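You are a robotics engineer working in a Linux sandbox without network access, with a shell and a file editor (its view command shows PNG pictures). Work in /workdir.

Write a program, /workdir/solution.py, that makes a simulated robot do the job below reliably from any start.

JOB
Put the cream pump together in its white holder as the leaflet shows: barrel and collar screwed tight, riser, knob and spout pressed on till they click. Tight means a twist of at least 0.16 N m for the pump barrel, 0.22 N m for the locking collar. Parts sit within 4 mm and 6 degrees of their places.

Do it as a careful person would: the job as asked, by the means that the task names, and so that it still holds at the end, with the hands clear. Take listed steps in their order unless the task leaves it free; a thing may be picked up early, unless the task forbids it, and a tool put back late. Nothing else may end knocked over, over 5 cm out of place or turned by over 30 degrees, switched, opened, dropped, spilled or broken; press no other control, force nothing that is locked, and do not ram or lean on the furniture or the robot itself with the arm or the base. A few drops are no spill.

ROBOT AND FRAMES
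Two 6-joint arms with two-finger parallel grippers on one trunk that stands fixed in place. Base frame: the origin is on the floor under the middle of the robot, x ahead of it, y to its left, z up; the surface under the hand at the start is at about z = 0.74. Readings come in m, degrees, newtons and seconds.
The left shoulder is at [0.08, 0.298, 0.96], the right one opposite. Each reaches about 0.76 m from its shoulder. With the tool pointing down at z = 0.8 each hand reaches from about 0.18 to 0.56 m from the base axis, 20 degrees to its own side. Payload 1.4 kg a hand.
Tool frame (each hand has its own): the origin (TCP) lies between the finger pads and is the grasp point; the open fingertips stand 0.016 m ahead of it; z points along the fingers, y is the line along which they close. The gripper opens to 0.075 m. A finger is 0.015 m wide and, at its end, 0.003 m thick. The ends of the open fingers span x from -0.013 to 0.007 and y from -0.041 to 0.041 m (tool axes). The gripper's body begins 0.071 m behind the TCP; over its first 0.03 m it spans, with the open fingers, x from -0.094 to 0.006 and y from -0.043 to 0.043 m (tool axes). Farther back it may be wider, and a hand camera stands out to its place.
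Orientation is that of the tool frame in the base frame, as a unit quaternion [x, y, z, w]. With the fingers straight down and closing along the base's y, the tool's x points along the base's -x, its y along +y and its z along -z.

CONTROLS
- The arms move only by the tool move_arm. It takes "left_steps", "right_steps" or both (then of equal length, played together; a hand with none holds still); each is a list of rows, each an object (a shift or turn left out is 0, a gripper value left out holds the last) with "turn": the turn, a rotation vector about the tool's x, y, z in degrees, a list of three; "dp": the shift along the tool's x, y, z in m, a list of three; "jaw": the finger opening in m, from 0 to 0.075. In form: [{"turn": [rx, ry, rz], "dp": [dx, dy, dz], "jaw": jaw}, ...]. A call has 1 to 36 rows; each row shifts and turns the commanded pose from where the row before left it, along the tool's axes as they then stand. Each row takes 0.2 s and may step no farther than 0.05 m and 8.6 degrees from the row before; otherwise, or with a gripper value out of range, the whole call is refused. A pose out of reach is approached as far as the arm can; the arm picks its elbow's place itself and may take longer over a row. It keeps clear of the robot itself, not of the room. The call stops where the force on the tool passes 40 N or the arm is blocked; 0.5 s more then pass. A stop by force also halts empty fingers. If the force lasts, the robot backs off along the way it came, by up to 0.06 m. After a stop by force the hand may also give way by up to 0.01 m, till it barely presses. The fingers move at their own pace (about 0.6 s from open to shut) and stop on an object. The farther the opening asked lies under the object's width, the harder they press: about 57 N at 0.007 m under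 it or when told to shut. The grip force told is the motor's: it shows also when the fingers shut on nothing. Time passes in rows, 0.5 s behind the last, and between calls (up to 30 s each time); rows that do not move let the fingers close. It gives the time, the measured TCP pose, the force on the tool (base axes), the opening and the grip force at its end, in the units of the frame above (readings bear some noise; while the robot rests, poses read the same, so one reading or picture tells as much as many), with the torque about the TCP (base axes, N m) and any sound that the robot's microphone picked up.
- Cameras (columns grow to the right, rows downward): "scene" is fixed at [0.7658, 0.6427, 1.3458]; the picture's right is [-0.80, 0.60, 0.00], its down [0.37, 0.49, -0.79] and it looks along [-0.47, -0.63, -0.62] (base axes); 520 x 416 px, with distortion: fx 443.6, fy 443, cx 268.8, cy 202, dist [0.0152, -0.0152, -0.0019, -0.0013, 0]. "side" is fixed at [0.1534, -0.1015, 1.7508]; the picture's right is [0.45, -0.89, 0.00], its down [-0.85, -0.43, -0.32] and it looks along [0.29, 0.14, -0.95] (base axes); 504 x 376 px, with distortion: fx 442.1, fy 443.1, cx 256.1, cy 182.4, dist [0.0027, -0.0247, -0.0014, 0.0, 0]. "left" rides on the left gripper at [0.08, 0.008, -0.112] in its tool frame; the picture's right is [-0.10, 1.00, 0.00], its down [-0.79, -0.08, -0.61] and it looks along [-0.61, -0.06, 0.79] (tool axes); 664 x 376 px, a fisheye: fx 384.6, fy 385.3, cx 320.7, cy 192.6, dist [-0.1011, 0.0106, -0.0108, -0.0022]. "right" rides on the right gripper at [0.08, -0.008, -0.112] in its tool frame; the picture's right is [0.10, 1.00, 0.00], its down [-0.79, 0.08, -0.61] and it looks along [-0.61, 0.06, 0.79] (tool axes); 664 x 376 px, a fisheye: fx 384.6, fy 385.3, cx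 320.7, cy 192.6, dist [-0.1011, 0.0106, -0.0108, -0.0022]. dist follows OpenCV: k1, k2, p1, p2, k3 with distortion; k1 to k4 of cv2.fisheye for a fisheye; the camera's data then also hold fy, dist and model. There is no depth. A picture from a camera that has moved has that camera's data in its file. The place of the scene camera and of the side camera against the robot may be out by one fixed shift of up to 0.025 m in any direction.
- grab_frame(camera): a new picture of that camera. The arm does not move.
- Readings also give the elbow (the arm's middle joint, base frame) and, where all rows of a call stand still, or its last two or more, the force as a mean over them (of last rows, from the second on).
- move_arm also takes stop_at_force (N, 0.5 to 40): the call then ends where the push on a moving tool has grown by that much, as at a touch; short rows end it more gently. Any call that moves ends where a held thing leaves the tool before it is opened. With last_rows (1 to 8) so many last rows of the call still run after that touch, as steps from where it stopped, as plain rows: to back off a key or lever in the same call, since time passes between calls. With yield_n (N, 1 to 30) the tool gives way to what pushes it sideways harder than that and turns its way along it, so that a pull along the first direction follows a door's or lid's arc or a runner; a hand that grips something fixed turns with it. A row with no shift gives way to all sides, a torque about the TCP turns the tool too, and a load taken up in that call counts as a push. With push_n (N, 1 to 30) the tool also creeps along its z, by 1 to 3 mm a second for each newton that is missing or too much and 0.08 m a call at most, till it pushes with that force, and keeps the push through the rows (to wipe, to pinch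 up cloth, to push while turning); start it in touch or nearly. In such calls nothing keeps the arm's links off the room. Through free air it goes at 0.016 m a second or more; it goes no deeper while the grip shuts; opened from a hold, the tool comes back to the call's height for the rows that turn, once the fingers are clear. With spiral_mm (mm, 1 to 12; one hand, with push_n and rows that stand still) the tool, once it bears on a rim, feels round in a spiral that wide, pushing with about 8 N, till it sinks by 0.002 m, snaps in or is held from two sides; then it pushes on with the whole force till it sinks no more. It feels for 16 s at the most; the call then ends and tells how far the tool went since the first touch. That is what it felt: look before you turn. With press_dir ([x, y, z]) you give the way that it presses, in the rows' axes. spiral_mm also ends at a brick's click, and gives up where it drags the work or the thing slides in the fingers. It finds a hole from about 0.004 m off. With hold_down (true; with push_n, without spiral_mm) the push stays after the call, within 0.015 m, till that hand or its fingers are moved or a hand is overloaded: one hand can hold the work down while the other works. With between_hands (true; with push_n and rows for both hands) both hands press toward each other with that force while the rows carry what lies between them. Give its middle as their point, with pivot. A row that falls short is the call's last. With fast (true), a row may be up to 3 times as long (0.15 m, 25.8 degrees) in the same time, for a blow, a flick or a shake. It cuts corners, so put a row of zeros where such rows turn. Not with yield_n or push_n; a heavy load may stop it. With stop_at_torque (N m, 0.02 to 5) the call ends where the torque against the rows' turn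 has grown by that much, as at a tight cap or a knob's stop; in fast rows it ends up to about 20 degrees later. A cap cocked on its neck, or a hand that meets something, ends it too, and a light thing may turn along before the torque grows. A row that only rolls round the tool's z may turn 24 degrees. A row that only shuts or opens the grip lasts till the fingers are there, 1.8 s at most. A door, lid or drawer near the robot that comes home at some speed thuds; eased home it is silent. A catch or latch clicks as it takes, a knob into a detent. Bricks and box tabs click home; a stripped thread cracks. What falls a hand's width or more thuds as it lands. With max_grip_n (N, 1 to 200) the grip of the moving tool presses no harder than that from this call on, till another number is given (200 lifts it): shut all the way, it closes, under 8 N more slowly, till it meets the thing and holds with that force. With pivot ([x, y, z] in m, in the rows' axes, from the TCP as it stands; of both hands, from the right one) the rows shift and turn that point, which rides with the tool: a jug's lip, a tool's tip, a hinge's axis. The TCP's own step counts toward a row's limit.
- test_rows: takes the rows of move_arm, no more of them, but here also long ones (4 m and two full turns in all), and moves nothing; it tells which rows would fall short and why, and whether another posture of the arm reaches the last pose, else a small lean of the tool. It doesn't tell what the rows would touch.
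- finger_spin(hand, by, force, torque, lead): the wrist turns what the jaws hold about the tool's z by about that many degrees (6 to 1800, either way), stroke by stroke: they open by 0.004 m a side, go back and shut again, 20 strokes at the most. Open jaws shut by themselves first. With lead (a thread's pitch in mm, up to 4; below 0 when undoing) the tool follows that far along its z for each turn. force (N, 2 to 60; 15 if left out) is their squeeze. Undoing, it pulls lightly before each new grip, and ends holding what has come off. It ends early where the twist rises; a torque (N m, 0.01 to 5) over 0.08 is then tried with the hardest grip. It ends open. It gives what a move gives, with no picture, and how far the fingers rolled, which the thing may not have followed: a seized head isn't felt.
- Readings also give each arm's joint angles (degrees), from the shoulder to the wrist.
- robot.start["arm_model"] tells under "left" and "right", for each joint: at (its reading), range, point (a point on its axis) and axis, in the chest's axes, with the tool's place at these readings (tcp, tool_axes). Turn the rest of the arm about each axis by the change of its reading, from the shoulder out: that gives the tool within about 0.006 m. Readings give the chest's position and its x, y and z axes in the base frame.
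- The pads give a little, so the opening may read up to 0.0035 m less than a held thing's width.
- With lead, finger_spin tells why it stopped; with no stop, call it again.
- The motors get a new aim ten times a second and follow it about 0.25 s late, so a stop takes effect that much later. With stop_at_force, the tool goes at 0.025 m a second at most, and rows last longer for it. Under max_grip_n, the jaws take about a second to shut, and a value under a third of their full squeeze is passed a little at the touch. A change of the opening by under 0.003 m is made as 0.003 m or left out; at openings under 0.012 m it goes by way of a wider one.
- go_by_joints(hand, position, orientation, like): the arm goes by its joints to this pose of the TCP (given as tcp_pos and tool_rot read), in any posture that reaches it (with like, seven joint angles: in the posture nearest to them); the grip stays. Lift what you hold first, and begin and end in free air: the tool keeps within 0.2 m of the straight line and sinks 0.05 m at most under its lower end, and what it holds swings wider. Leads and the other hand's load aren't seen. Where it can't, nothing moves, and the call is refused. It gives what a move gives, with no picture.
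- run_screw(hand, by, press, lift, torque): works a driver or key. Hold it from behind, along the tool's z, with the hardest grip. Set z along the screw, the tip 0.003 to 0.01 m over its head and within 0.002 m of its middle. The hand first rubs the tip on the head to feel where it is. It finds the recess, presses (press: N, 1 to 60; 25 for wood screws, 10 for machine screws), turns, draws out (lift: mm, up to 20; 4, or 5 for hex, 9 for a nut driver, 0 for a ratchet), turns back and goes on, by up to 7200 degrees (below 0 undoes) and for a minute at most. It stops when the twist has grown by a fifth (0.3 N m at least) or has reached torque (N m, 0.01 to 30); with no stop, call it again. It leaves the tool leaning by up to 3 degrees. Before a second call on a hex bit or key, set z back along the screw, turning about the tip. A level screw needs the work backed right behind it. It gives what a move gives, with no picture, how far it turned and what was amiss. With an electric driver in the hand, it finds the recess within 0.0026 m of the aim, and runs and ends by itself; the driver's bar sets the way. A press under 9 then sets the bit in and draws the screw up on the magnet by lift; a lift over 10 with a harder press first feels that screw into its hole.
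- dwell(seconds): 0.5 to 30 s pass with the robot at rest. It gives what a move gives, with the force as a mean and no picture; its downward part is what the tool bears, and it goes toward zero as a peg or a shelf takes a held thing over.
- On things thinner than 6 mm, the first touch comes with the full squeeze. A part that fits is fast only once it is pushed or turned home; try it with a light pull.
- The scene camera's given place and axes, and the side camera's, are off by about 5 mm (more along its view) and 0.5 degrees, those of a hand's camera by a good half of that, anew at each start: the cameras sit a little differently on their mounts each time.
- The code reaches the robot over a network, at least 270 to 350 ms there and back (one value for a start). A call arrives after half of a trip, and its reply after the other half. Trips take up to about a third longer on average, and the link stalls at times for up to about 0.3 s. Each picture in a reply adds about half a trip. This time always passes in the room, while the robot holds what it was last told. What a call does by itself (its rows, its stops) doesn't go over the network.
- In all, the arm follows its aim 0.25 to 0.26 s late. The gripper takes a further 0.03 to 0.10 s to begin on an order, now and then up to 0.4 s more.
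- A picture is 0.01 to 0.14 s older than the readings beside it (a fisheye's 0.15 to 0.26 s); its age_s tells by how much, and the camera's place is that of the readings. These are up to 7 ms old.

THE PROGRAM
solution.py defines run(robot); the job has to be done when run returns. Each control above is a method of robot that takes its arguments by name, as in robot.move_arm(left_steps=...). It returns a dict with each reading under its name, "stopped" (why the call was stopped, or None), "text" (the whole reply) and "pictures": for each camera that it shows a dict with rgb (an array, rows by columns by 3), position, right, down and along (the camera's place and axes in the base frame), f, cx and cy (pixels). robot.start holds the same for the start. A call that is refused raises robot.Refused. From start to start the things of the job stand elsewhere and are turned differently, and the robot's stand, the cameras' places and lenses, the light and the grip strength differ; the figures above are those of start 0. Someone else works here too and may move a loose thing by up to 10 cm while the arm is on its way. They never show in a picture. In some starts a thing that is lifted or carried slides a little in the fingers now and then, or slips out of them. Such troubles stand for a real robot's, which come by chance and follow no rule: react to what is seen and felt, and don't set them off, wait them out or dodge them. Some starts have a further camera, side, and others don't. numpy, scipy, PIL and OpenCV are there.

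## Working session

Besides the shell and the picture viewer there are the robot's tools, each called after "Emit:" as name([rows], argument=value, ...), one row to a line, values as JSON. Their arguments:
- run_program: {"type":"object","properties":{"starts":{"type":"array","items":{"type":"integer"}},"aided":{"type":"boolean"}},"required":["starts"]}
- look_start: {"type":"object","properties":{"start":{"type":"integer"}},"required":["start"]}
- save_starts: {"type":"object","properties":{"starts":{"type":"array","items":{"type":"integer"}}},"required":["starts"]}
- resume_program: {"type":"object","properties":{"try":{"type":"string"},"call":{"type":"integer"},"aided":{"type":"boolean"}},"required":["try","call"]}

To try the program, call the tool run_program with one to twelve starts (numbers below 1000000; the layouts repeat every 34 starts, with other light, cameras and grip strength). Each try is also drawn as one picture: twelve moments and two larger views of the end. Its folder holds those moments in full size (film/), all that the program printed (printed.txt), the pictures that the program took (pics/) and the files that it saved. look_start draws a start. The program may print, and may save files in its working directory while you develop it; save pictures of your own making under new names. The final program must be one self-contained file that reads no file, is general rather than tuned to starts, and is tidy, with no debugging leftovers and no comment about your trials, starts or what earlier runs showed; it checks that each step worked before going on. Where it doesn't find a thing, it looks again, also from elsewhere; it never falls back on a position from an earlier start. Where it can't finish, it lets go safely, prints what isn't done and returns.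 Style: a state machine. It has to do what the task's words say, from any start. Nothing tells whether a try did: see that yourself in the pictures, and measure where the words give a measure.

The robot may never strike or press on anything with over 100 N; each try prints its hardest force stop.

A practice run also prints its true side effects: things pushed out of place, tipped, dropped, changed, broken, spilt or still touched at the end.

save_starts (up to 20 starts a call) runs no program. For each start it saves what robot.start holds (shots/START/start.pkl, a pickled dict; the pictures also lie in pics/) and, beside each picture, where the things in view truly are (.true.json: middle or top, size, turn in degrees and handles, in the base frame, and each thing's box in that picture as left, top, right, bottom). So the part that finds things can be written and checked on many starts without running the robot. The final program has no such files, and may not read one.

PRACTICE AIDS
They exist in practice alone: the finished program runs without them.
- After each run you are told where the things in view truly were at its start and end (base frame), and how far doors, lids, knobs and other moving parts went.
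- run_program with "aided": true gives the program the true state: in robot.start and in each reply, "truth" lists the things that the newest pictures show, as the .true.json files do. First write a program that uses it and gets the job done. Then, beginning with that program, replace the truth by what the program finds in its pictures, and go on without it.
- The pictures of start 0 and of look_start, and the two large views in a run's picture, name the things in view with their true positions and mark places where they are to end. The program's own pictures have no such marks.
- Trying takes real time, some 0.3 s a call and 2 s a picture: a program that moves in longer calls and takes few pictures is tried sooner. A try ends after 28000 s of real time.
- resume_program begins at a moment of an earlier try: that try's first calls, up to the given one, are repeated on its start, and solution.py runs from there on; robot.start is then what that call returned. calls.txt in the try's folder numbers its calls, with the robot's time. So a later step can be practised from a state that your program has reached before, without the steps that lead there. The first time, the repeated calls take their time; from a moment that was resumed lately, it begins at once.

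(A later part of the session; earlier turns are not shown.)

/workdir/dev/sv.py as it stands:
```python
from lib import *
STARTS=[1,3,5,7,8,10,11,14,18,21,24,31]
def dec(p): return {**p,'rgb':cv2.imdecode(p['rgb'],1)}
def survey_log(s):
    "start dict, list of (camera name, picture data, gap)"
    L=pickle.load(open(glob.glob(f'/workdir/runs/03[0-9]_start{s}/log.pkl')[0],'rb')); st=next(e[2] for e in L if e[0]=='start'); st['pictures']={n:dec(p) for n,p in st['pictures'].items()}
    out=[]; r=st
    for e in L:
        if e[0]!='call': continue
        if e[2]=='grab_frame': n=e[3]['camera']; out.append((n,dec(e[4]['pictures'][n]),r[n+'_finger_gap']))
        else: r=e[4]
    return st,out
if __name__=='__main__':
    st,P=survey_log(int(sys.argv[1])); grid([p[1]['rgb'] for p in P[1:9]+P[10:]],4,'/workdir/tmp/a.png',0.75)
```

```bash
cd /workdir && cat src/65_steps.py src/68_plan.py src/70_cell.py
```

```text
@dataclass(frozen=True)
class Step:
    """One step of the leaflet. Heights are in millimetres above the part's seat."""
    part: str
    base: str           # the thing that it goes on or in
    seat: tuple         # in the axes of the base
    clear: float        # from this height up it is clear of the rest
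    low: float          # the hand lowers it to this height
    means: str          # what takes it from there to its seat: "weight", "screw" or "press"
    play: tuple = (3, 5)    # how far it may be off in height and in degrees, till more is built on it
    hidden: bool = False

    @property
    def local(self):
        return shifted(*np.multiply(self.seat, MM))


STEPS = (
    Step("body", "holder", (0, 0, 1), 9, 0, "weight"),
    Step("first ball", "body", (BARREL_X, 0, 14), 16.4, 16, "weight", hidden=True),
    Step("second ball", "body", (RISER_X, 0, 8), 33.5, 33, "weight", hidden=True),
    Step("barrel", "body", (BARREL_X, 0, 20.2), 10.2, 9, "screw"),
    Step("riser", "body", (RISER_X, 0, 26.4), 15.1, 2, "press"),
    Step("spring", "barrel", (0, 0, 10), 91, 62, "weight", hidden=True),
    Step("plunger", "barrel", (0, 0, 64.8), 36.2, 0, "weight", (6, 10)),
    Step("cover", "body", (0, 0, 95), 55, 0, "weight", (9, 16)),
    Step("collar", "barrel", (0, 0, 87.6), 52.5, 9, "screw"),
    Step("knob", "plunger", (0, 0, 65.5), 9.5, 2, "press"),
    Step("spout", "riser", (0, 0, 108.6), 12.6, 2, "press"),
)




# ---------------------------------------------------------------------------------------------
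# Planning how to bring a part somewhere, if need be by setting it down on the way.
# ---------------------------------------------------------------------------------------------

@dataclass
class Carry:
    """One leg of a part's way: the hand, its grasp, and the part's pose at the end."""
    cost: float
    hand: Hand
    grasp: Grasp
    goal: np.ndarray
    to_seat: bool


class Planner:
    """A graph whose nodes are poses of one part. Two are linked where one grasp serves in both."""
    LEG = 1.5           # the cost of picking a part up once more

    def __init__(self, world, thing, without=()):
        thing.straighten()
        self.world, self.thing, self.shape = world, thing, thing.shape
        self.hands, self.grasps = list(world.hands.values()), grasps_of(thing.shape)
        self.terrain = world.terrain([thing, *without])
        self.start = self.rate(thing.pose())

    def rate(self, place, lift=0.03):
        """The costs by hand, by grasp, and by the turn about its z that makes no odds to a round part."""
        terrain = Terrain([(self.shape, place)], self.terrain)
        costs = np.array([rate_grasps(hand, self.grasps, place, terrain, lift) for hand in self.hands])
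        return costs.reshape(2, -1, TURNS if self.shape in SYMMETRIC else 1)

    def rate_seat(self, step, seat):
        lowest = step.low if step.means == "weight" else 0
        costs = self.rate(seat @ shifted(z=lowest * MM), (step.clear - lowest + 18) * MM)
        if step.means == "screw":
            stroke = (np.isfinite(costs).sum(-1, keepdims=True) - 1) * 360 / TURNS
            costs = costs + np.where(stroke >= 60, 200 / np.maximum(stroke, 1), np.inf)
        return costs

    def free_spots(self, reach, shunned):
        """Level spots with room for the part, on the table or a board, away from these points."""
        tops, boards = self.terrain.floors(BENCH)[..., 1], [thing for thing in self.world.known() if thing.shape is BOARD]
        span = [thing.centre()[1] for thing in boards]
        usable = (BENCH[..., 0] < 0.6) & (abs(BENCH[..., 1] - np.mean(span)) < np.ptp(span) / 2 + 0.13)
        room = np.max([cv2.distanceTransform(np.uint8(usable & (abs(tops - level) < 2 * MM)), cv2.DIST_L2, 5) * 4 * MM
                       for level in (TABLE, TABLE + 8 * MM)], 0)
        for point in shunned:
            room[length(BENCH - point[:2]) < 0.13] = 0
        scores = np.where(room > reach + 8 * MM, np.minimum(room, reach + 0.05) - 0.2 * abs(BENCH[..., 0] - 0.34), -1)
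        spots = []
        while len(spots) < 10 and scores.max() > -1:
            spot = np.unravel_index(scores.argmax(), scores.shape)
            spots.append(np.r_[BENCH[spot], tops[spot]])
            scores[length(BENCH - BENCH[spot]) < 0.09] = -1
        return spots

    def stops(self, attitude, shunned=()):
        """Poses in this attitude at which the part can be left, each with its costs."""
        place = resting(self.shape, attitude)
        reach = length(carry(place, self.shape.skin)[:, :2]).max()
        yaws = [0] if self.shape in SYMMETRIC and abs(place[2, 2]) > 0.99 else range(0, 360, 45)
        places = [shifted(*spot) @ turned(EZ, yaw * DEG) @ place for spot in self.free_spots(reach, shunned) for yaw in yaws]
        return [(place, self.rate(place)) for place in places]

    def cheapest(self, goals, stops, to_seat):
        """The first leg of the cheapest way to one of the goals."""
        nodes = goals + stops
        costs = np.array([rated.min(-1) for _, rated in nodes])
        costs += np.reshape([length(place[:2, 3] - self.thing.pose()[:2, 3]) for place, _ in nodes], (-1, 1, 1))
        remaining = np.r_[np.zeros(len(goals)), np.full(len(stops), np.inf)]
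        for _ in range(3):
            onward = (costs + remaining[:, None, None]).min(0)
            remaining = np.minimum(remaining, (costs + onward).min((1, 2)) + self.LEG)
        totals = self.start.min(-1) + costs + remaining[:, None, None]
        node, hand, kind = np.unravel_index(totals.argmin(), totals.shape)
        first, last = (self.grasps[kind * rated.shape[-1] + rated[hand, kind].argmin()]
                       for rated in (self.start, nodes[node][1]))
        goal = nodes[node][0] @ last.tool @ inverse(first.tool)
        return Carry(totals.min(), self.hands[hand], first, goal, to_seat and node < len(goals))

    def to_seat(self, step, seat):
        goals, stops = [(seat, self.rate_seat(step, seat))], []
        best = self.cheapest(goals, stops, True)
        if np.isfinite(self.start).any() and np.isfinite(goals[0][1]).any():
            for attitude, place in enumerate(ATTITUDES[self.shape]):
                if best.cost > (5 if attitude == 0 else 11) and place is not INVERTED:
                    stops += self.stops(attitude)
                    best = self.cheapest(goals, stops, True)
        return best

    def aside(self, shunned):
        """The way to any spot away from these points."""
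        goals = []
        for attitude in range(len(ATTITUDES[self.shape])):
            goals += self.stops(attitude, shunned)
            if goals and (best := self.cheapest(goals, [], False)).cost < 12:
                return best
        raise Setback(f"no way to move the {self.thing.name} aside")

    def in_place(self, step):
        """The hand and the grasp for fastening the part where it stands."""
        costs = self.rate_seat(step, self.thing.pose()).reshape(2, -1)
        if not np.isfinite(costs).any():
            raise Setback(f"no way to grip the {step.part} in the pump")
        hand, grasp = np.unravel_index(costs.argmin(), costs.shape)
        return self.hands[hand], self.grasps[grasp]


def choose_carry(world, step, seat):
    """The thing to pick up next for this step, and its way: the part, or what is in its way."""
    holder, part = world.things["holder"], world.things[step.part]
    others = [thing for thing in world.loose() if thing.known and thing is not part]
    shunned = [holder.centre(), part.centre()]
    for thing in others:
        if (abs(carry(seen(holder, thing), thing.shape.skin)[:, :2]) < (0.064, 0.035)).all(1).any():
            return thing, Planner(world, thing).aside(shunned)
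    way = Planner(world, part).to_seat(step, seat)
    if way.cost > 16:
        for thing in sorted(others, key=lambda thing: length(shunned - thing.centre()).min())[:4]:
            if Planner(world, part, [thing]).to_seat(step, seat).cost < way.cost - 4:
                return thing, Planner(world, thing).aside(shunned)
    if way.cost == np.inf:
        raise Setback(f"no way to bring the {step.part}")
    return part, way


# ---------------------------------------------------------------------------------------------
# Skills: looking, picking up and putting down.
# ---------------------------------------------------------------------------------------------

# Postures of the left arm from which its camera sees its half of the table.
SURVEY = np.array([[-40, 5, 110, 80, -10, -45], [-20, 40, 65, 65, 20, -90], [-5, 5, 120, 45, 40, -100],
                   [25, 35, 80, 60, 35, -95], [5, 35, 65, 80, -20, 95], [-30, 35, 80, 65, -40, 95],
                   [-10, -15, 135, 50, -40, 90], [-40, -25, 150, 25, -35, 95]]) * DEG
NARROW = 0.014      # an opening at which the fingers hide little


class Handler:
    def __init__(self, robot):
        self.world = World(robot.start)
        self.things = self.world.things
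        self.arms = {name: Arm(robot, self.world, hand) for name, hand in self.world.hands.items()}
        for name, arm in self.arms.items():
            arm.partner = self.arms[self.world.other(arm.hand).name]
            self.world.match_fingers(arm.hand, Picture(robot.start["pictures"][name], arm.hand.gap))
        self.chance = np.random.default_rng(0)

    def calibrate(self):
        for arm in self.arms.values():
            arm.jaws(NARROW)
            self.world.match_fingers(arm.hand, arm.picture())

    def survey(self, variety):
        """Looks over the whole table. `variety` moves the viewpoints off their usual places."""
        views = []
        try:
            for arm in self.arms.values():
                arm.park()
            for arm in self.arms.values():
                side = arm.hand.side
                for posture in SURVEY * (side, 1, 1, 1, side, side):
                    posture = posture + variety * self.chance.uniform(-1, 1, 6) * (10, 0, 0, 4, 8, 15) * DEG
                    route = arm.route(posture, max(arm.hand.gap, NARROW))
                    if route:
                        arm.follow(route, jaw=NARROW)
                        views.append(View(self.world, arm.hand, arm.picture()).keep())
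                arm.park()
            if views:
                take_stock(self.world, views)
        finally:
            self.world.belief.dismiss(len(views))

    def look(self, arm, *things):
        return self.world.learn(View(self.world, arm.hand, arm.picture()), *things)

    def sees(self, arm, thing):
        """Looks for a thing where it is believed to be, and then farther round."""
        view = View(self.world, arm.hand, arm.picture())
        fit, = self.world.learn(view, thing)
        if fit.share < GOOD_FIT:
            fit, = self.world.match([(view, thing)], 12 * thing.wobble())
        return fit.share > GOOD_FIT

    def watch(self, arm, points, but, other_eye, slope=0.45, skip=0):
        """Brings an arm's camera to look down at these points, across another eye's line of sight."""
        theirs = unit((points.mean(0) - other_eye) * (1, 1, 0))

        def preference(views):
            return 1.5 * ((views @ theirs) / length(views[:, :2])) ** 2 + 4 * (views[:, 2] + slope) ** 2

        postures = viewpoints(self.world, arm.hand, points, preference, but)
        for posture in (postures[skip:] + postures[:skip])[:6]:
            route = arm.route(posture, OPEN)
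            if route:
                arm.follow(route, jaw=OPEN)
                return True
        return False

    def seek(self, arm, thing):
        """Looks for a thing from where the hand is, and failing that from elsewhere."""
        if self.sees(arm, thing):
            return True
        points = carry(thing.pose(), thing.shape.skin[::1 + len(thing.shape.skin) // 30])
        return self.watch(arm, points, [thing], arm.hand.camera.pose()[:3, 3], 0.7) and self.sees(arm, thing)

    def grip(self, arm, thing, grasp):
        def tool(height=0.0):
            return shifted(z=height) @ thing.pose() @ grasp.tool

        def come_above():
            arm.travel(arm.above(tool(), grasp.opening, 12 * MM), grasp.opening)
            return arm.hand.posture()

        above = come_above()
        thing.doubt((1, 1, 2), (2, 2, 0.5))
        if not self.seek(arm, thing):
            thing.lose()
            raise Setback(f"the {thing.name} is not where it was")
        if abs(arm.hand.posture() - above).max() > 10 * DEG:
            come_above()
        if self.world.terrain().room(arm.hand, arm.posture_for(tool())[None], grasp.opening) < -2.5 * MM:
            raise Setback(f"no room to grip the {thing.name}")
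        for height in (0.012, 0):
            arm.settle(tool(height), 1.5 * MM, tries=2)
            self.look(arm, thing)
        arm.settle(tool(), 1 * MM, tries=3)
        if not -0.0045 < arm.jaws(SHUT) - grasp.width < 0.002:
            arm.jaws(grasp.opening)
            thing.lose()
            raise Setback(f"missed the {thing.name}")
        self.take_over(arm, thing, grasp)

    @staticmethod
    def take_over(arm, thing, grasp):
        """The pads have drawn the part into their middle, and parallel to them."""
        local = seen(arm.hand, thing)
        point = carry(local, grasp.point)
        across = unit(EY - local[:3, 2] * local[1, 2]) if grasp.round else local[:3, :3] @ grasp.tool[:3, 1]
        thing.reset(arm.hand, shifted(y=-point[1]) @ about(point, swing(across, EY)) @ local)
        thing.loosen(spread((1, 2, 1.5), (1, 0.3, 1)), arm.hand.pose() @ shifted(*point * (1, 0, 1)))
        arm.load, arm.grasp, arm.origin = thing, grasp, arm.hand.pose()

    def pick(self, arm, thing, grasp):
        self.grip(arm, thing, grasp)
        arm.glide(shifted(z=0.028) @ arm.hand.pose(), step=0.01)
        arm.trim()
        self.check_hold(arm)

    def check_hold(self, arm):
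        """A held thing may slide between the pads."""
        arm.load.loosen(spread((0.3, 2, 0.3), (2, 0.1, 2)), arm.hand.pose())
        return self.sees(arm, arm.load)

    def bring(self, arm, place):
        """Carries the held thing to this pose in free air."""
        arm.travel(arm.posture_for(arm.tool_for(place)))
        self.check_hold(arm)

    def set_down(self, arm, place):
        self.bring(arm, shifted(z=0.025) @ place)
        arm.settle(arm.tool_for(shifted(z=0.008) @ place), 1.5 * MM, tries=3)
        self.touch_down(arm)

    def put_back(self, arm):
        arm.travel(arm.posture_for(shifted(z=0.025) @ arm.origin))
        self.touch_down(arm)

    def touch_down(self, arm):
        thing = arm.load
        for _ in range(18):
            if arm.push(-2.5 * MM * EZ) or arm.strain()[2] > 3.5 * MM:
                break
        arm.release(None)
        thing.doubt(2, 1.5)
        self.sees(arm, thing)
```

```bash
cd /workdir && cat src/72_join.py src/80_job.py; cat build.sh dev/hooks.py dev/xbase.py dev/p1.py dev/p2.py dev/s4.py dev/view.py dev/fake.py dev/ed.py dev/lib.py
```

```text
# ---------------------------------------------------------------------------------------------
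# Skills: fitting a part into the pump.
# ---------------------------------------------------------------------------------------------

PITCH = 3 * MM
TIGHT = 0.55    # N m as read, which includes up to 0.2 N m of the joints' friction
SPIRAL_ANGLES = np.sqrt(np.arange(48) * 4 * np.pi)
SPIRAL = np.c_[np.cos(SPIRAL_ANGLES), np.sin(SPIRAL_ANGLES), 0 * SPIRAL_ANGLES] * SPIRAL_ANGLES[:, None] * 0.19 * MM
SUNFLOWER = np.array([(np.cos(2.4 * count), np.sin(2.4 * count)) for count in range(40)]) * np.arange(40)[:, None] ** 0.5 * 0.45 * MM


def swung(tool, point, angle):
    return about(point, turned(EZ, angle)) @ tool


class Fitter(Handler):
    def seat_of(self, step):
        """Where the part of a step belongs. A round part may stay turned as it is."""
        thing, seat = self.things[step.part], self.things[step.base].pose() @ step.local
        if thing.parent and thing.shape in SYMMETRIC:
            turn = seat[:3, :3].T @ thing.pose()[:3, :3]
            seat = seat @ turned(EZ, np.arctan2(turn[1, 0] - turn[0, 1], turn[0, 0] + turn[1, 1]))
        return seat

    def height(self, step):
        return self.things[step.part].pose()[2, 3] - self.seat_of(step)[2, 3]

    def offer(self, arm, step, attempt):
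        """Holds the part just over its opening, by what both hands' cameras see."""
        thing, base, eyes = arm.load, self.things[step.base], [arm]
        ring = round_about(0.02, 0.016) * 0.02
        points = carry(self.seat_of(step), np.vstack([ring + EZ * (step.clear + z) * MM for z in (-25, 25)]))
        if thing.shape is not BALL and self.watch(arm.partner, points, [base, thing],
                                                  arm.hand.camera.pose()[:3, 3], skip=8 * attempt):
            eyes.append(arm.partner)
        height = (step.clear + 4) * MM
        for _ in range(4):
            before = seen(base, thing)[:2, 3]
            for eye in eyes:
                self.look(eye, base, thing)
            changed = length(seen(base, thing)[:2, 3] - before)
            far = self.height(step) > height + 6 * MM
            arm.settle(arm.tool_for(self.seat_of(step) @ shifted(z=height)), point=thing.local[:3, 3])
            if changed < 0.7 * MM and not far:
                break

    def withdraw(self, arm, step):
        arm.ease()
        arm.push(EZ * ((step.clear + 15) * MM - self.height(step)), step=8 * MM)
        arm.trim()
        self.check_hold(arm)

    def lower(self, arm, step):
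        """Lowers the part, and feels for the opening wherever it is caught on a rim."""
        searches = 0
        for _ in range(40):
            left = self.height(step) - step.low * MM
            depth = min(6 * MM, max(left, 0) + 3 * MM)
            if arm.push(EZ * (arm.strain()[2] - depth), step=3 * MM):
                break
            if self.height(step) < (step.low + 3) * MM:
                if depth < 6 * MM or arm.strain()[2] > 3 * MM:
                    return True
            elif arm.strain()[2] > 3.5 * MM:
                searches += 1
                if searches > 4 or not (self.feel if step.base == "holder" else self.peck)(arm, step):
                    break
        return False

    def feel(self, arm, step):
        """Slides the part over the rim in a spiral, pressing lightly, till it sinks."""
        rim = self.height(step)
        offset = (self.seat_of(step) - arm.load.pose())[:3, 3] * (1, 1, 0)
        middle = shifted(*(arm.strain() + offset - 3.2 * MM * EZ)) @ arm.command
        for piece in np.array_split(SPIRAL, 8):
            if arm.play([shifted(*shift) @ middle for shift in piece]):
                return False
            if self.height(step) < rim - 1.8 * MM:
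                arm.push(arm.strain() * (1, 1, 0))
                return True
        return False

    def peck(self, arm, step):
        """Sets the part down on the rim here and there till it sinks. Sliding would rock the pump."""
        rim = self.height(step)
        for spot in SUNFLOWER:
            over = arm.hand.reading_at(arm.posture_for(arm.tool_for(self.seat_of(step) @ shifted(*spot, rim))))
            if arm.play([shifted(z=rise * MM) @ over for rise in (2.5, 2.5, 0, -2, -3.5)]):
                return False
            if self.height(step) < rim - 1.8 * MM:
                return True
        return False

    def free_arc(self, arm, tool, axis):
        """How far the open hand can turn about an upright through this point, clockwise and back."""
        angles = np.arange(-150, 151, 5) * DEG
        postures = arm.hand.kinematics.solve(np.array([swung(tool, axis, angle) for angle in angles]))
        free = arm.hand.leeway(postures) > 3 * DEG
        terrain = self.world.terrain([arm.load], arm.partner.hand)
        free[free] = terrain.room(arm.hand, postures[free], arm.grasp.opening - 2 * MM) > -1 * MM
        return [sign * 5 * DEG * np.argmin(np.r_[free[30 + sign::sign], False]) for sign in (-1, 1)]

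    def screw(self, arm, step):
        """Turns the part clockwise about its axis, stroke by stroke, till it is tight."""
        arm.partner.park()
        thing, hand, seat = arm.load, arm.hand, self.seat_of(step)
        tool, axis, top = arm.tool_for(seat), seat[:3, 3], min(self.height(step), step.low * MM)
        end, start = self.free_arc(arm, shifted(z=top / 2) @ tool, axis)
        if start - end < 40 * DEG:
            raise Setback(f"no room to turn the {step.part}")
        angle, turned_by, torque, careful = 0, 0, 0, 0

        def path(first, last, press=0):
            height = max(top - turned_by / (2 * np.pi) * PITCH, 0) - press
            angles = np.linspace(first, last, 2 + int(abs(last - first) / (7 * DEG)))[1:]
            return [shifted(z=height) @ swung(tool, axis, angle) for angle in angles]

        while torque < TIGHT:
            careful = 4 if torque > 0.23 else careful - 1
            piece = 2.5 * DEG if careful > 0 else 16 * DEG
            if angle - piece < end:
                arm.glide(*path(angle, angle))
                arm.jaws(arm.grasp.opening - 2 * MM)
                thing.attach(self.things[step.base])
                arm.glide(*path(angle, start))
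                arm.trim()
                arm.settle(*path(start, start), 1 * MM, tries=2)
                arm.jaws(SHUT)
                thing.reset(hand, inverse(hand.pose()) @ thing.pose())
                angle = start
            if arm.glide(*path(angle, angle - piece, 5 * MM)) or turned_by > 4.5 * 2 * np.pi:
                raise Setback(f"the {step.part} does not get tight")
            angle, turned_by, torque = angle - piece, turned_by + piece, arm.torque_about(axis)

    def press(self, arm, step):
        """Pushes the part down harder and harder till it clicks. The wrist gives way under the
        load and would tip the pump over, so the command is moved against that."""
        hand = arm.hand
        for _ in range(30):
            if arm.clicked or arm.force()[2] > 34 or self.height(step) < -12 * MM:
                break
            place = arm.load.pose()
            upright = self.seat_of(step) @ shifted(z=self.height(step))
            back = blend(place, upright, 0.7) @ inverse(place) @ hand.pose()
            rates = hand.kinematics.rates(hand.posture())
            give = rates[3:].T @ (hand.pose()[2, :3] * -1.5) / STIFFNESS
            give += np.linalg.solve(rates, to_twist(inverse(hand.pose()) @ back))
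            if arm.play([hand.nominal.forward(hand.nominal.solve(arm.command) + give)]):
                break
        if not arm.clicked:
            raise Setback(f"the {step.part} does not click")

    def misfit(self, step):
        """How far the part is off its seat: sideways, in height, and in angle."""
        twist = to_twist(inverse(self.seat_of(step)) @ self.things[step.part].pose())
        return length(twist[3:5]), abs(twist[5]), length(twist[:3])

    def seated(self, step):
        sideways, height, angle = self.misfit(step)
        return sideways < 3.5 * MM and height < step.play[0] * MM and angle < step.play[1] * DEG

    def measure(self, arm, step):
        """Looks where the part that was let go has come to rest. Tells whether it is seen."""
        thing, base = self.things[step.part], self.things[step.base]
        if step.hidden:
            thing.reset(base, step.local)
            return True
        thing.doubt(step.play[1] / 3, (1, 1, 2.5))
        found = not arm.partner.parked() and self.sees(arm.partner, thing)
        arm.partner.park()
        return self.sees(arm, thing) or found or self.seek(arm, thing)


# ---------------------------------------------------------------------------------------------
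# The state machine. Each state is a method that returns the next one.
# ---------------------------------------------------------------------------------------------

class Job:
    PATIENCE = 8        # setbacks in one step
    LEGS = 12           # times that a part is set down on the way, in one step

    def __init__(self, robot):
        self.fitter, self.troubles = Fitter(robot), (Setback, robot.Refused)
        self.world, self.things = self.fitter.world, self.fitter.things
        self.steps = list(STEPS)
        self.surveys = self.setbacks = self.legs = 0
        self.arm = self.thing = self.carry = None
        self.engaged = self.fastened = False

    @property
    def step(self):
        return self.steps[0]

    def run(self):
        state = self.start
        while state:
            try:
                state = state()
            except self.troubles as trouble:
                print(f"Setback: {trouble}.")
                self.setbacks += 1
                state = self.recover if self.setbacks <= self.PATIENCE else self.finish

    def start(self):
        self.fitter.calibrate()
        return self.survey

    def survey(self):
        """Finds all things, and looks once more from elsewhere if one is missing."""
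        for _ in range(2):
            self.fitter.survey(variety=min(self.surveys, 1))
            self.surveys += 1
            if all(thing.known for thing in self.things.values()):
                break
        return self.plan

    def plan(self):
        """Chooses what to pick up next and where to bring it."""
        holder, part = self.things["holder"], self.things[self.step.part]
        for thing in (holder, part, self.things["left board"]):
            if not thing.known:
                raise Setback(f"the {thing.name} is not to be seen")
        self.thing, self.carry = choose_carry(self.world, self.step, self.fitter.seat_of(self.step))
        self.arm = self.fitter.arms[self.carry.hand.name]
        self.legs += not self.carry.to_seat
        return self.fetch if self.legs <= self.LEGS else self.finish

    def fetch(self):
        self.fitter.pick(self.arm, self.thing, self.carry.grasp)
        return self.insert if self.carry.to_seat else self.shift

    def shift(self):
        """Sets a part down elsewhere, to get it out of the way or to take it anew."""
        self.fitter.set_down(self.arm, self.carry.goal)
        return self.plan

    def insert(self):
        self.fitter.bring(self.arm, self.carry.goal @ shifted(z=(self.step.clear + 18) * MM))
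        for attempt in range(3):
            self.fitter.offer(self.arm, self.step, attempt)
            self.arm.clicked = False
            if self.fitter.lower(self.arm, self.step) or self.arm.clicked:
                return self.fasten
            self.fitter.withdraw(self.arm, self.step)
        raise Setback(f"the {self.step.part} does not go in")

    def fasten(self):
        self.engaged = True
        if self.step.means == "screw":
            self.fitter.screw(self.arm, self.step)
        elif self.step.means == "press":
            self.fitter.press(self.arm, self.step)
        self.fastened = True
        return self.check

    def check(self):
        """Lets go, and looks whether the part sits where it belongs."""
        step, thing, fastened = self.step, self.thing, self.fastened
        if self.arm.load:
            self.arm.release(self.things[step.base])
        self.engaged = self.fastened = False
        if not self.fitter.measure(self.arm, step):
            thing.lose()
            raise Setback(f"the {step.part} is not seen in the pump")
        if fastened and self.fitter.seated(step):
            return self.advance
        sideways, height, angle = self.fitter.misfit(step)
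        if step.means != "weight" and sideways < 3.5 * MM and height < (step.low + 3) * MM and angle < 8 * DEG:
            return self.regrip
        thing.attach(None)
        raise Setback(f"the {step.part} is not on its seat")

    def regrip(self):
        """Takes a part that is in but not fast where it stands."""
        self.legs += 1
        hand, grasp = Planner(self.world, self.thing).in_place(self.step)
        self.arm, self.engaged = self.fitter.arms[hand.name], True
        self.fitter.grip(self.arm, self.thing, grasp)
        self.arm.clicked = False
        return self.fasten if self.legs <= self.LEGS else self.finish

    def advance(self):
        print(f"The {self.steps.pop(0).part} is in place.")
        self.setbacks = self.legs = 0
        return self.plan if self.steps else self.finish

    def recover(self):
        if self.engaged and self.thing.known:
            return self.check
        self.engaged = self.fastened = False
        self.free_hands()
        return self.survey

    def free_hands(self):
        for arm in self.fitter.arms.values():
            if arm.load and self.engaged:
                arm.release(self.things[self.step.base])
            elif arm.load:
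                self.fitter.put_back(arm)
            arm.back_off()

    def finish(self):
        """Leaves the hands empty and clear, and tells how far the job has got."""
        for _ in range(3):
            try:
                self.free_hands()
                for arm in self.fitter.arms.values():
                    arm.park()
                break
            except self.troubles as trouble:
                print(f"Setback: {trouble}.")
        print("Not done: " + ", ".join(step.part for step in self.steps) if self.steps else "The pump is together.")


def run(robot):
    Job(robot).run()
#!/bin/sh
# ./build.sh -> final ; ./build.sh dev/x.py -> with hooks and that run()
cd /workdir
if [ -z "$1" ]; then cat src/*.py > solution.py; else cat src/*.py dev/hooks.py "$@" > solution.py; fi
python -c "import solution" && wc -l solution.py
# ---- dev hooks ----
import pickle, time, traceback
LOG=[]; CALLS=[0]
def note(*a):
    print(CALLS[0],*a); LOG.append(('note',CALLS[0],' '.join(map(str,a))))
class Spy:
    def __init__(s,robot): s._r=robot; s.start=robot.start; s.Refused=robot.Refused; s.truth=robot.start.get('truth')
    def __getattr__(s,name):
        if name.startswith('_'): raise AttributeError(name)
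        f=getattr(s._r,name)
        def g(**k):
            r=f(**k); CALLS[0]+=1
< truncated lines 336-369 >
...['tilt']+.1,1),(.6,.6,.6))
        th.known=True
def survey(c,robot):
    for arm in c.arms:
        h=arm.hand; c.world.match_fingers(h,Picture(robot.start['pictures'][arm.name],h.joints,h.gap))
        arm.jaws(0.014); c.world.match_fingers(h,arm.picture())
        for q in SURVEY:
            arm.follow(joint_line(h.posture(),q*(h.side,1,1,1,h.side,h.side)))
            c.look(arm)
        arm.follow(joint_line(h.posture(),arm.parking))
def state(arm,tag=''):
    r=arm.reply; n=arm.name; lag=arm.command[:3,3]-arm.hand.reading[:3,3]
    note(tag,n[0],'tcp',arm.hand.pose()[:3,3]*1e3,'lag',lag*1e3,'F',np.array(r.get(n+'_mean force',r[n+'_force'])),'T',np.array(r[n+'_wrist_torque']),'gap %.1f %.0fN'%(arm.hand.gap*1e3,r[n+'_finger_force']))
def tr(robot,*names):
    for t in robot.truth or []:
        if any(n in t['name'] for n in names): note('   truth',t['name'],t['centre'],t['yaw'],t['tilt'],t['foot_top_z'])
def rel(a,b):
    return to_twist(inverse(a)@b)/spread(1,1)
def freeze(c,name):
    R=c.arms[0].robot
    for a in c.arms: a.robot=None; a.reply={k:v for k,v in a.reply.items() if k!='pictures'}
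    import io
    class P(pickle.Pickler):
        def persistent_id(s,o):
            if isinstance(o,Shape) or (isinstance(o,type) and o.__module__==Shape.__module__):
                for k,v in globals().items():
                    if v is o: return k
            return None
    with open(f'snap_{name}.pkl','wb') as f: P(f).dump(c)
    for a in c.arms: a.robot=R
    note('SNAP',name)
def thaw(path,robot):
    class U(pickle.Unpickler):
        def persistent_load(s,k): return globals()[k]
        def find_class(s,m,n): return globals()[n] if n in globals() and not m.startswith(('numpy','builtins')) else super().find_class(m,n)
    c=U(open(path,'rb')).load()
    for a in c.arms: a.robot=robot
    return c
def run(robot):
    robot=Spy(robot)
    try: experiment(robot)
    except Exception: note(traceback.format_exc()[-900:])
    save_log()
def resume(robot,path):
    c=thaw('/workdir/runs/'+path,robot); return c
def down(arm): return (-arm.hand.pose()[2,:3]).tolist()
def still(arm,n=1,**k):
    r=arm.play([arm.command],rest=n-1,**k); return r
def truth_of(c,robot,*names):
    c.arms[0].robot.grab_frame(camera='scene'); tr(robot,*names)
def refit(c,arm,thing,turn=3,shift=2):
    b=thing.local.copy(); thing.loosen(spread(turn,shift),arm.hand.pose()); f=c.look(arm,thing)[0]; note('   in hand',f and '%.2f'%f.share,rel(b,thing.local))
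def spiral(radius,pitch,step):
    a=np.sqrt(np.arange(0,(2*np.pi*radius/pitch)**2,4*np.pi*step/pitch)); return np.c_[np.cos(a),np.sin(a),0*a]*(a*pitch/2/np.pi)[:,None]
def both_look(c,*things):
    for a in c.arms:
        f=c.look(a,*things); note(a.name,[x and '%.2f/%.0f'%(x.share,x.expected) for x in f],rel(things[0].pose(),things[-1].pose()))
def let_go(c,arm,parent,local,sd=(0.3,0.4)):
    thing=arm.load; arm.jaws(arm.hand.gap+0.01); arm.load=None; thing.reset(parent,local); thing.doubt(*sd)
    arm.glide(shifted(z=0.025)@arm.hand.pose(),step=0.008)
def bring(c,thing,goal,h=0.03):
    plan=c.plan_carry(thing,goal); arm=plan.arm; t=goal@plan.grasp.tool
    note(thing.name,'cost %.1f'%plan.cost,arm.name,'tilt %.0f'%(angle_between(t[:3,2],-EZ)/DEG),plan.grasp.point*1e3,arm.hand.kinematics.solve(plan.goal@plan.grasp.tool)/DEG)
    c.pick(arm,thing,plan.grasp); state(arm,'picked'); refit(c,arm,thing,0.1,0.1)
    arm.travel(arm.posture_for(c.tool_for(thing,shifted(z=h)@plan.goal)))
    return arm,plan.goal
def ring(place,r,z0,z1): return carry(place,np.vstack([round_about(1,0.8)*r*MM+EZ*z*MM for z in (z0,z1)]))
Cell.note=staticmethod(note)
_look=Cell.look
def look_logged(c,arm,*things):
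    f=_look(c,arm,*things)
    if len(things)==2: note('   ',arm.name[0],['%.2f/%.0f'%(x.share,x.expected) for x in f],to_twist(seen(*things))[3:]/MM)
    return f
Cell.look=look_logged
_feel=Cell.feel
def feel_logged(c,arm,step):
    note('  feel at',rel(c.seat_of(step),c.things[step.part].pose()).round(1),'strain',(arm.strain()/MM).round(1)); r=_feel(c,arm,step); note('  ->',r,rel(c.seat_of(step),c.things[step.part].pose()).round(1)); return r
Cell.feel=feel_logged
STEP={s.part:s for s in STEPS}
TRUE={v:k for k,v in TN.items()}
def hover(c,robot,name):
    step=STEP[name]; thing=c.things[name]; base=c.things[step.base]; h=(step.clear+4)*MM
    plan=c.plan_carry(thing,c.seat_of(step)@shifted(z=step.low*MM),h-step.low*MM+0.015); arm=plan.arm; t=plan.goal@plan.grasp.tool
    note(name,'cost %.1f'%plan.cost,arm.name,'tilt %.0f'%(angle_between(t[:3,2],-EZ)/DEG),plan.grasp.point*1e3,(arm.hand.kinematics.solve(t)/DEG).round())
    c.pick(arm,thing,plan.grasp); c.look(arm,thing)
    arm.travel(arm.posture_for(c.tool_for(thing,shifted(z=h-step.low*MM+0.015)@plan.goal))); thing.loosen(spread((0.3,2,0.3),(2,0.1,2)),arm.hand.pose())
    eyes=[arm]
    if thing.shape is not BALL:
        c.watch(arm.partner,ring(c.seat_of(step),20,step.clear-25,step.clear+25),[base,thing]); eyes=[arm,arm.partner]
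    c.align(arm,step,h,eyes); tr(robot,TRUE.get(name,'ball')); return arm
def finish(c,robot,arm,name):
    step=STEP[name]; thing=c.things[name]; base=c.things[step.base]
    c.lower(arm,step); note('lowered',rel(c.seat_of(step),thing.pose()).round(1),(arm.strain()/MM).round(1))
    if step.means=='screw': arm.partner.park(); c.screw(arm,step)
    if step.means=='press': c.press(arm,step)
    c.release(arm); thing.reset(base,shifted(*np.multiply(step.seat,MM))); thing.doubt(.3,(.3,.3,1.5))
    c.look(arm,base,thing); truth_of(c,robot,TRUE.get(name,'ball'),'body'); arm.partner.park()
"offline plan of all steps on cached worlds"
from s4 import *
def tilt(t): return angle_between(t[:3,2],-EZ)/DEG
def plan_all(W):
    T=W.things; out=[]
    for h in W.hands.values(): h.arrive(h.nominal.forward(np.array([10*h.side,-12,108,66,0,0])*DEG),0.075)
    for step in STEPS:
        o=step.part[:4]
        for leg in range(6):
            try: th,c=choose_carry(W,step,T[step.base].pose()@step.local)
            except Setback as e: P=Planner(W,T[step.part]); o+=' NONE(%s %d,%d)'%(e,np.isfinite(P.start).sum(),np.isfinite(P.rate_seat(step,T[step.base].pose()@step.local)).sum()); break
            o+=' %s%s%.1f:%.0f>%.0f'%('' if th.name==step.part else '['+th.name+']',c.hand.name[0],c.cost,tilt(th.pose()@c.grasp.tool),tilt(c.goal@c.grasp.tool))
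            if c.to_seat: break
            th.reset(None,c.goal)
        T[step.part].reset(T[step.base],step.local); out.append(o)
    return ' | '.join(out)
if __name__=='__main__':
  for s in map(int,sys.argv[1].split(',')):
    W,views=cached(s); W.belief.dismiss(len(views)); t0=time.time(); r=plan_all(W); print(s,'%.0fs'%(time.time()-t0),r)
from s4 import *
def topview(W,centre,size=0.3,extra=()):
    ter=W.terrain(); g=np.moveaxis(np.mgrid[size/2:-size/2:-0.0007,size/2:-size/2:-0.0007],0,-1)+centre[:2]
    h=ter.floors(g)[...,0]; return cv2.applyColorMap(np.uint8(np.clip(np.sqrt(np.maximum(h-TABLE,0)/0.12),0,1)*255),cv2.COLORMAP_TURBO)[...,::-1].copy()
ims=[]
for a in sys.argv[1:]:
    s,n=a.split(':'); W,views=cached(int(s)); th=W.things[n]; th.straighten(); P=Planner(W,th); ter=Terrain([(th.shape,th.pose())],P.terrain)
    print(s,n,th.centre(),th.pose()[:3,2],'lowest',carry(th.pose(),th.shape.skin)[:,2].min(),'borders',W.border(1),W.border(-1))
    for h in W.hands.values():
        tools=th.pose()@np.array([g.tool for g in P.grasps]); q=h.kinematics.solve(tools); ok=(h.leeway(q)>3*DEG)&(abs(tools[:,2,1])<0.4)&(tools[:,2,2]<0)
        if ok.any(): room=ter.room(h,q[ok],P.grasps[0].opening); print('  ',h.name,ok.sum(),'room',np.sort(room)[-3:]*1e3)
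    ims.append(topview(W,th.centre()))
    v=min((v for v in views if v.shows(th)),key=lambda v:-len(seen_outline(v.picture,th.shape,seen(v.camera,th),v.robot)))
    ims.append(zoom(v.picture,carry(seen(v.camera,th),th.shape.centre),0.25,429,[(th.shape,seen(v.camera,th))],up=v.camera.pose()[2,:3]))
grid(ims,4,'/workdir/tmp/a.png',1)
# cache: survey + detection of all but balls
from s2 import *
import s2
class P(pickle.Pickler):
    def persistent_id(s,o):
        if isinstance(o,Shape):
            for k,v in globals().items():
                if v is o: return k
            for k,v in FINGERS.items():
                if v is o: return 'FINGERS[%d]'%k
            for k,v in LINKS.items():
                if v is o: return 'LINKS[%d]'%k
class U(pickle.Unpickler):
    def persistent_load(s,k): return eval(k)
def cached(s): return U(open(f'/workdir/tmp/det{s}.pkl','rb')).load()
if __name__=='__main__':
  for s in map(int,sys.argv[1].split(',')):
    W,views,S=detect(s); P(open(f'/workdir/tmp/det{s}.pkl','wb')).dump((W,views))
"view.py RUN call[,call..] [thing|-] [size]: overlays of logged fits (red=before, green/magenta=after)"
from lib import *
def loadlog(run):
    d=glob.glob(f'/workdir/runs/{run}*')[0]; return pickle.load(open(d+'/log.pkl','rb'))
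def picture_at(L,n):
    e=next(e for e in L if e[0]=='call' and e[1]==n); cam,p=next(iter(e[4]['pictures'].items()))
    return Picture({**p,'rgb':cv2.imdecode(p['rgb'],1)},None)
def draw(L,n,focus=None,size=None,px=480,plain=False):
    p=picture_at(L,n); F=[e for e in L if e[0]=='fit' and e[1]==n]
    lab=f'{n} '+' '.join(f'{e[3][:6]}:{e[6]:.2f}' for e in F)
    if not F: return p.rgb,lab
    hand=inverse(F[0][8])@F[0][10]; scr=[(PALM,hand)]+[(FINGERS[s],hand@shifted(y=s*F[0][9]/2)) for s in (-1,1)]
    e=next((e for e in F if e[3]==focus),F[-1]); sh=SHAPES[e[3]]
    if focus=='-':
        im=cv2.resize(p.rgb,None,fx=1.4,fy=1.4,interpolation=cv2.INTER_CUBIC)
        for e in F:
            o=seen_outline(p,SHAPES[e[3]],e[5],scr)
            for u in (p.project(carry(e[5],o.points))+.5)*1.4-.5: cv2.circle(im,tuple((u*16).astype(int)),12,(0,255,0) if e[6]>0.4 else (255,0,0),-1,cv2.LINE_AA,4)
        return im,lab
    return zoom(p,carry(e[5],sh.centre),size or sh.radius*2.3,px,[] if plain else [(SHAPES[f[3]],f[5]) for f in F],scr+[(SHAPES[f[3]],f[5]) for f in F],F[0][8][2,:3],0.7),lab
if __name__=='__main__':
    L=loadlog(sys.argv[1]); focus=sys.argv[3] if len(sys.argv)>3 else None; size=float(sys.argv[4]) if len(sys.argv)>4 else None
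    R=[draw(L,int(n.rstrip('p')),focus,size,plain=n.endswith('p')) for n in sys.argv[2].split(',')]
    grid([r[0] for r in R],2 if focus=='-' else 4,'/workdir/tmp/a.png',1,[r[1] for r in R])
"kinematic stand-in for the robot (blank pictures) to catch code errors"
import sys,pickle,numpy as np; sys.path.insert(0,'/workdir'); sys.path.insert(0,'/workdir/dev')
import solution as S
from truth import load
from scipy.spatial.transform import Rotation as R
class Fake:
    class Refused(Exception): pass
    def __init__(s,n):
        s.start=pickle.load(open(f'/workdir/shots/{n}/start.pkl','rb')); s.start['truth']=load(n); W=S.World(s.start)
        s.T={k:h.reading for k,h in W.hands.items()}; s.M={k:h.mount for k,h in W.hands.items()}; s.gap={k:.075 for k in s.T}; s.shut=0.0318
    def r(s):
        o=dict(stopped=None,text='')
        for k,T in s.T.items(): o.update({k+'_tcp_pos':T[:3,3],k+'_tool_rot':R.from_matrix(T[:3,:3]).as_quat(),k+'_finger_gap':s.gap[k],k+'_force':[0,0,0],k+'_wrist_torque':[0,0,0],k+'_finger_force':0})
        return o
    def move_arm(s,**k):
        for h in s.T:
            for row in k.get(h+'_steps',[]):
                assert np.linalg.norm(row['dp'])<=0.05 and np.linalg.norm(row['turn'])<=8.6
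                s.T[h]=s.T[h]@S.from_twist(np.r_[np.radians(row['turn']),row['dp']])
                if 'jaw' in row: s.gap[h]=row['jaw'] or s.gap[h]-0.013
        return s.r()
    def dwell(s,**k): return s.r()
    def grab_frame(s,camera):
        p=dict(s.start['pictures'][camera]); C=s.T[camera]@s.M[camera]; p.update(position=C[:3,3],right=C[:3,0],down=C[:3,1],along=C[:3,2],rgb=np.random.randint(100,104,p['rgb'].shape).astype(np.uint8))
        return dict(pictures={camera:p},text='',truth=s.start['truth'])
if __name__=='__main__':
    import os; os.chdir('/workdir/tmp'); S.run(Fake(int(sys.argv[1])))
def sub(p,*pairs):
    p='/workdir/'+p; s=open(p).read()
    for a,b in pairs:
        assert a in s,(p,a[:60]); s=s.replace(a,b)
    open(p,'w').write(s)
def cut(p,a,b,new):
    "replace from marker a up to (not including) marker b (None = end)"
    p='/workdir/'+p; s=open(p).read(); i=s.index(a); j=s.index(b,i+1) if b else len(s); open(p,'w').write(s[:i]+new+s[j:])
import glob,sys,pickle,time,os
sys.path.insert(0,'/workdir'); sys.path.insert(0,'/workdir/dev')
os.environ.setdefault('OMP_NUM_THREADS','1'); os.environ.setdefault('OPENBLAS_NUM_THREADS','1')
open('/workdir/tmp/all.py','w').write(''.join(open(_f).read() for _f in sorted(glob.glob('/workdir/src/*.py')))); exec(compile(open('/workdir/tmp/all.py').read(),'/workdir/tmp/all.py','exec'))
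from util import grid,crop
from truth import load
np.set_printoptions(precision=3,suppress=True,linewidth=170)
def start_of(s): return pickle.load(open(f'/workdir/shots/{s%34}/start.pkl','rb'))
def arrive(W,e):
    "feed a log entry's readings to the hands; returns hand, picture"
    for n,h in W.hands.items():
        if n==e['cam']: tool=camera_pose(e['pic'])@inverse(h.mount)
        else: tool=pose(Rotation.from_quat(e['r'][n+'_tool_rot']).as_matrix(),e['r'][n+'_tcp_pos'])
        h.arrive(tool,e['r'][n+'_finger_gap'])
    h=W.hands[e['cam']]; return h,Picture(e['pic'],h.gap)
def zoom(picture,centre,size,n=400,pieces=(),screens=None,up=None,gamma=1):
    "pinhole crop round a camera-frame point with outlines of (shape, relative) drawn"
    D=length(centre); z=centre/D; x=unit(np.cross(z,up)) if up is not None else unit(np.cross(EY,z)); R=np.c_[x,np.cross(z,x),z]; f=n*D/size
    X,Y=np.meshgrid(np.arange(n)-n/2,np.arange(n)-n/2); u=picture.project(np.stack([X/f,Y/f,np.ones_like(X)],-1)@R.T).astype(np.float32)
    im=cv2.remap(picture.rgb,u[...,0],u[...,1],cv2.INTER_CUBIC)
    if gamma!=1: im=(255*(im/255.)**gamma).astype(np.uint8)
    for sh,rel in pieces:
        o=seen_outline(picture,sh,rel,[s for s in (screens or []) if not (s[0] is sh and np.allclose(s[1],rel,atol=2e-2))])
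        P=carry(rel,o.points)@R
        for p,out in zip(P[:,:2]/P[:,2:]*f+n/2,o.outer): cv2.circle(im,tuple(np.clip(p*16,-9999,99999).round().astype(int)),14,(0,255,0) if out else (255,0,255),-1,cv2.LINE_AA,4)
    return im
TN={'valve body':'body','pump barrel':'barrel','riser tube':'riser','return spring':'spring','pump plunger':'plunger','cover plate':'cover','locking collar':'collar','pump knob':'knob','pump spout':'spout'}
def named(truth):
    out={}
    for t in truth:
        if t['name'] in TN: out[TN[t['name']]]=t
        elif t['name']=='valve ball': out['second ball' if 'first ball' in out else 'first ball']=t
        elif t['name']=='drying board': out['left board' if t['centre'][1]>0 else 'right board']=t
    return out
def fit_outline(p,sh,rel,prior,scr):
    f,=fit_outlines(p,[(sh,rel,scr)],prior); return f if f.expected>1 else None
def rel(a,b): return to_twist(inverse(a)@b)/spread(1,1)
```

```bash
cd /workdir && cat dev/hooks.py && head -20 dev/xbase.py && cat dev/s2.py dev/s1.py
```

```text
# ---- dev hooks ----
import pickle, time, traceback
LOG=[]; CALLS=[0]
def note(*a):
    print(CALLS[0],*a); LOG.append(('note',CALLS[0],' '.join(map(str,a))))
class Spy:
    def __init__(s,robot): s._r=robot; s.start=robot.start; s.Refused=robot.Refused; s.truth=robot.start.get('truth')
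    def __getattr__(s,name):
        if name.startswith('_'): raise AttributeError(name)
        f=getattr(s._r,name)
        def g(**k):
            r=f(**k); CALLS[0]+=1
            if r.get('truth') is not None: s.truth=r['truth']
            rr={a:b for a,b in r.items() if a!='pictures'}
            if r.get('pictures'): rr['pictures']={c:{**p,'rgb':cv2.imencode('.png',p['rgb'])[1]} for c,p in r['pictures'].items()}
            LOG.append(('call',CALLS[0],name,k,rr))
            extra=[l for l in r['text'].splitlines() if not l.startswith(('left_','right_','chest','time_s','left joints','right joints'))]
            if name!='grab_frame' and (extra or r.get('stopped')): note('  >',name,r.get('stopped'),' | '.join(extra)[:300])
            return r
        return g
_match=World.match
def match_logged(self,sights,*a,**k):
    before=[seen(v.camera,t) for v,t in sights]; fits=_match(self,sights,*a,**k)
    for (view,t),b,fit in zip(sights,before,fits): C=view.camera.pose(); LOG.append(('fit',view.picture.call,view.hand.name,t.name,b,fit.relative,fit.share,fit.expected,C,view.picture.gap,C@view.robot[0][1],seen(view.camera,t)))
    return fits
_pinit=Picture.__init__
def pinit(self,*a): _pinit(self,*a); self.call=CALLS[0]
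Picture.__init__=pinit
World.match=match_logged
def save_log(): pickle.dump(LOG,open('log.pkl','wb'))
def snapshot(name,obj):
    pickle.dump(obj,open(f'snap_{name}.pkl','wb')); note('SNAP',name)
np.set_printoptions(precision=2,suppress=True,linewidth=200)
TN={'valve body':'body','pump barrel':'barrel','riser tube':'riser','return spring':'spring','pump plunger':'plunger','cover plate':'cover','locking collar':'collar','pump knob':'knob','pump spout':'spout'}
def named(truth):
    out={}
    for t in truth:
        if t['name'] in TN: out[TN[t['name']]]=t
        elif t['name']=='valve ball': out['second ball' if 'first ball' in out else 'first ball']=t
        elif t['name']=='drying board': out['left board' if t['centre'][1]>0 else 'right board']=t
    return out
def aid(c,truth):
    for n,t in named(truth).items():
        th=c.things[n]; R=turned(EZ,t['yaw']*DEG)
        if 'board' in n: th.reset(None,shifted(*t['centre'][:2],0.748)@R); th.doubt((0.02,0.02,0.5),(0.4,0.4,0.05))
        else: th.reset(None,shifted(*t['centre'])@R@shifted(*-th.shape.centre)); th.doubt((t['tilt']+.1,t['tilt']+.1,1),(.6,.6,.6))
        th.known=True
def survey(c,robot):
    for arm in c.arms:
        h=arm.hand; c.world.match_fingers(h,Picture(robot.start['pictures'][arm.name],h.joints,h.gap))
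        arm.jaws(0.014); c.world.match_fingers(h,arm.picture())
        for q in SURVEY:
            arm.follow(joint_line(h.posture(),q*(h.side,1,1,1,h.side,h.side)))
from s1 import *
def errs(W,T,n):
    th=W.things[n]; p=th.pose()
    if not th.known: return 'NONE'
    if n not in T: return '%.0f'%(heading(p[:3,0])/DEG)
    e=min((length(carry(p,th.shape.centre)-T[m]['centre']) for m in (('first ball','second ball') if 'ball' in n else (n,)) if m in T))*1e3
    return '%.0f/%.0f'%(e,angle_between(p[:3,2],EZ)/DEG)+('' if th.shape in SYMMETRIC else '/%.0f'%(wrapped(heading(p[:3,0])-T[n]['yaw']*DEG)/DEG))
M={}
_m=Search.merit
def merit(s,thing,place): r=_m(s,thing,place); M.setdefault(thing.name,[]).append(r); return r
Search.merit=merit
def detect(s,verbose=0):
    W,views=replay(s); T=named(load(s)); t0=time.time(); M.clear(); take_stock(W,views)
    print(s,'%.0fs'%(time.time()-t0),' '.join('%s %s'%(n[:4],errs(W,T,n))+(str(np.sort(M[n])[::-1][:2].round(1)) if 'ball' in n else '') for g in SEARCH_ORDER for n in g)); return W,views,None
if __name__=='__main__':
  for s in map(int,sys.argv[1].split(',')): detect(s,len(sys.argv)>2)
from sv import *
def replay(s):
    st,P=survey_log(s); W=World(st); views=[]
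    for n,h in W.hands.items(): W.match_fingers(h,Picture(st['pictures'][n],h.gap))
    for i,(n,d,gap) in enumerate(P):
        h=W.hands[n]
        if i==9: l=W.hands['left']; l.arrive(l.nominal.forward(np.array([10,-12,108,66,0,0])*DEG),gap)
        h.arrive(camera_pose(d)@inverse(h.mount),gap); p=Picture(d,gap)
        if i%9==0: W.match_fingers(h,p)
        else: views.append(View(W,h,p).keep())
    return W,views
def boards(W,views,T=None):
    B=find_boards(views)
    for n,b in zip(('left board','right board'),B):
        th=W.things[n]; th.reset(None,b); th.doubt((0.02,0.02,5),(15,15,0.05)); th.known=True
    out=[]
    amount=lambda v:sum(len(seen_outline(v.picture,BOARD,seen(v.camera,t),v.robot)) for t in W.known())
    for v in sorted(views,key=amount,reverse=True):
        ts=[t for t in W.known() if v.shows(t)]
        if ts: out+=['%s%.2f'%(v.hand.name[0],max(W.match([(v,t) for t in ts],v.wobble()),key=lambda f:f.expected).share)]
    return B,out
if __name__=='__main__':
  for s in map(int,sys.argv[1].split(',')) if len(sys.argv)>1 else STARTS:
    t0=time.time(); W,views=replay(s); T=named(load(s)); t1=time.time(); B,out=boards(W,views)
    print(s,'%.1f %.1f'%(t1-t0,time.time()-t1),' '.join(out))
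    for n,b in zip(('left board','right board'),B):
        if n in T: e=lambda p:np.r_[(p[:2,3]-T[n]['centre'][:2])*1e3,wrapped(heading(p[:3,0])-T[n]['yaw']*DEG)/DEG].round(1); print('   ',e(b),e(W.things[n].pose()),end='')
    print()
```

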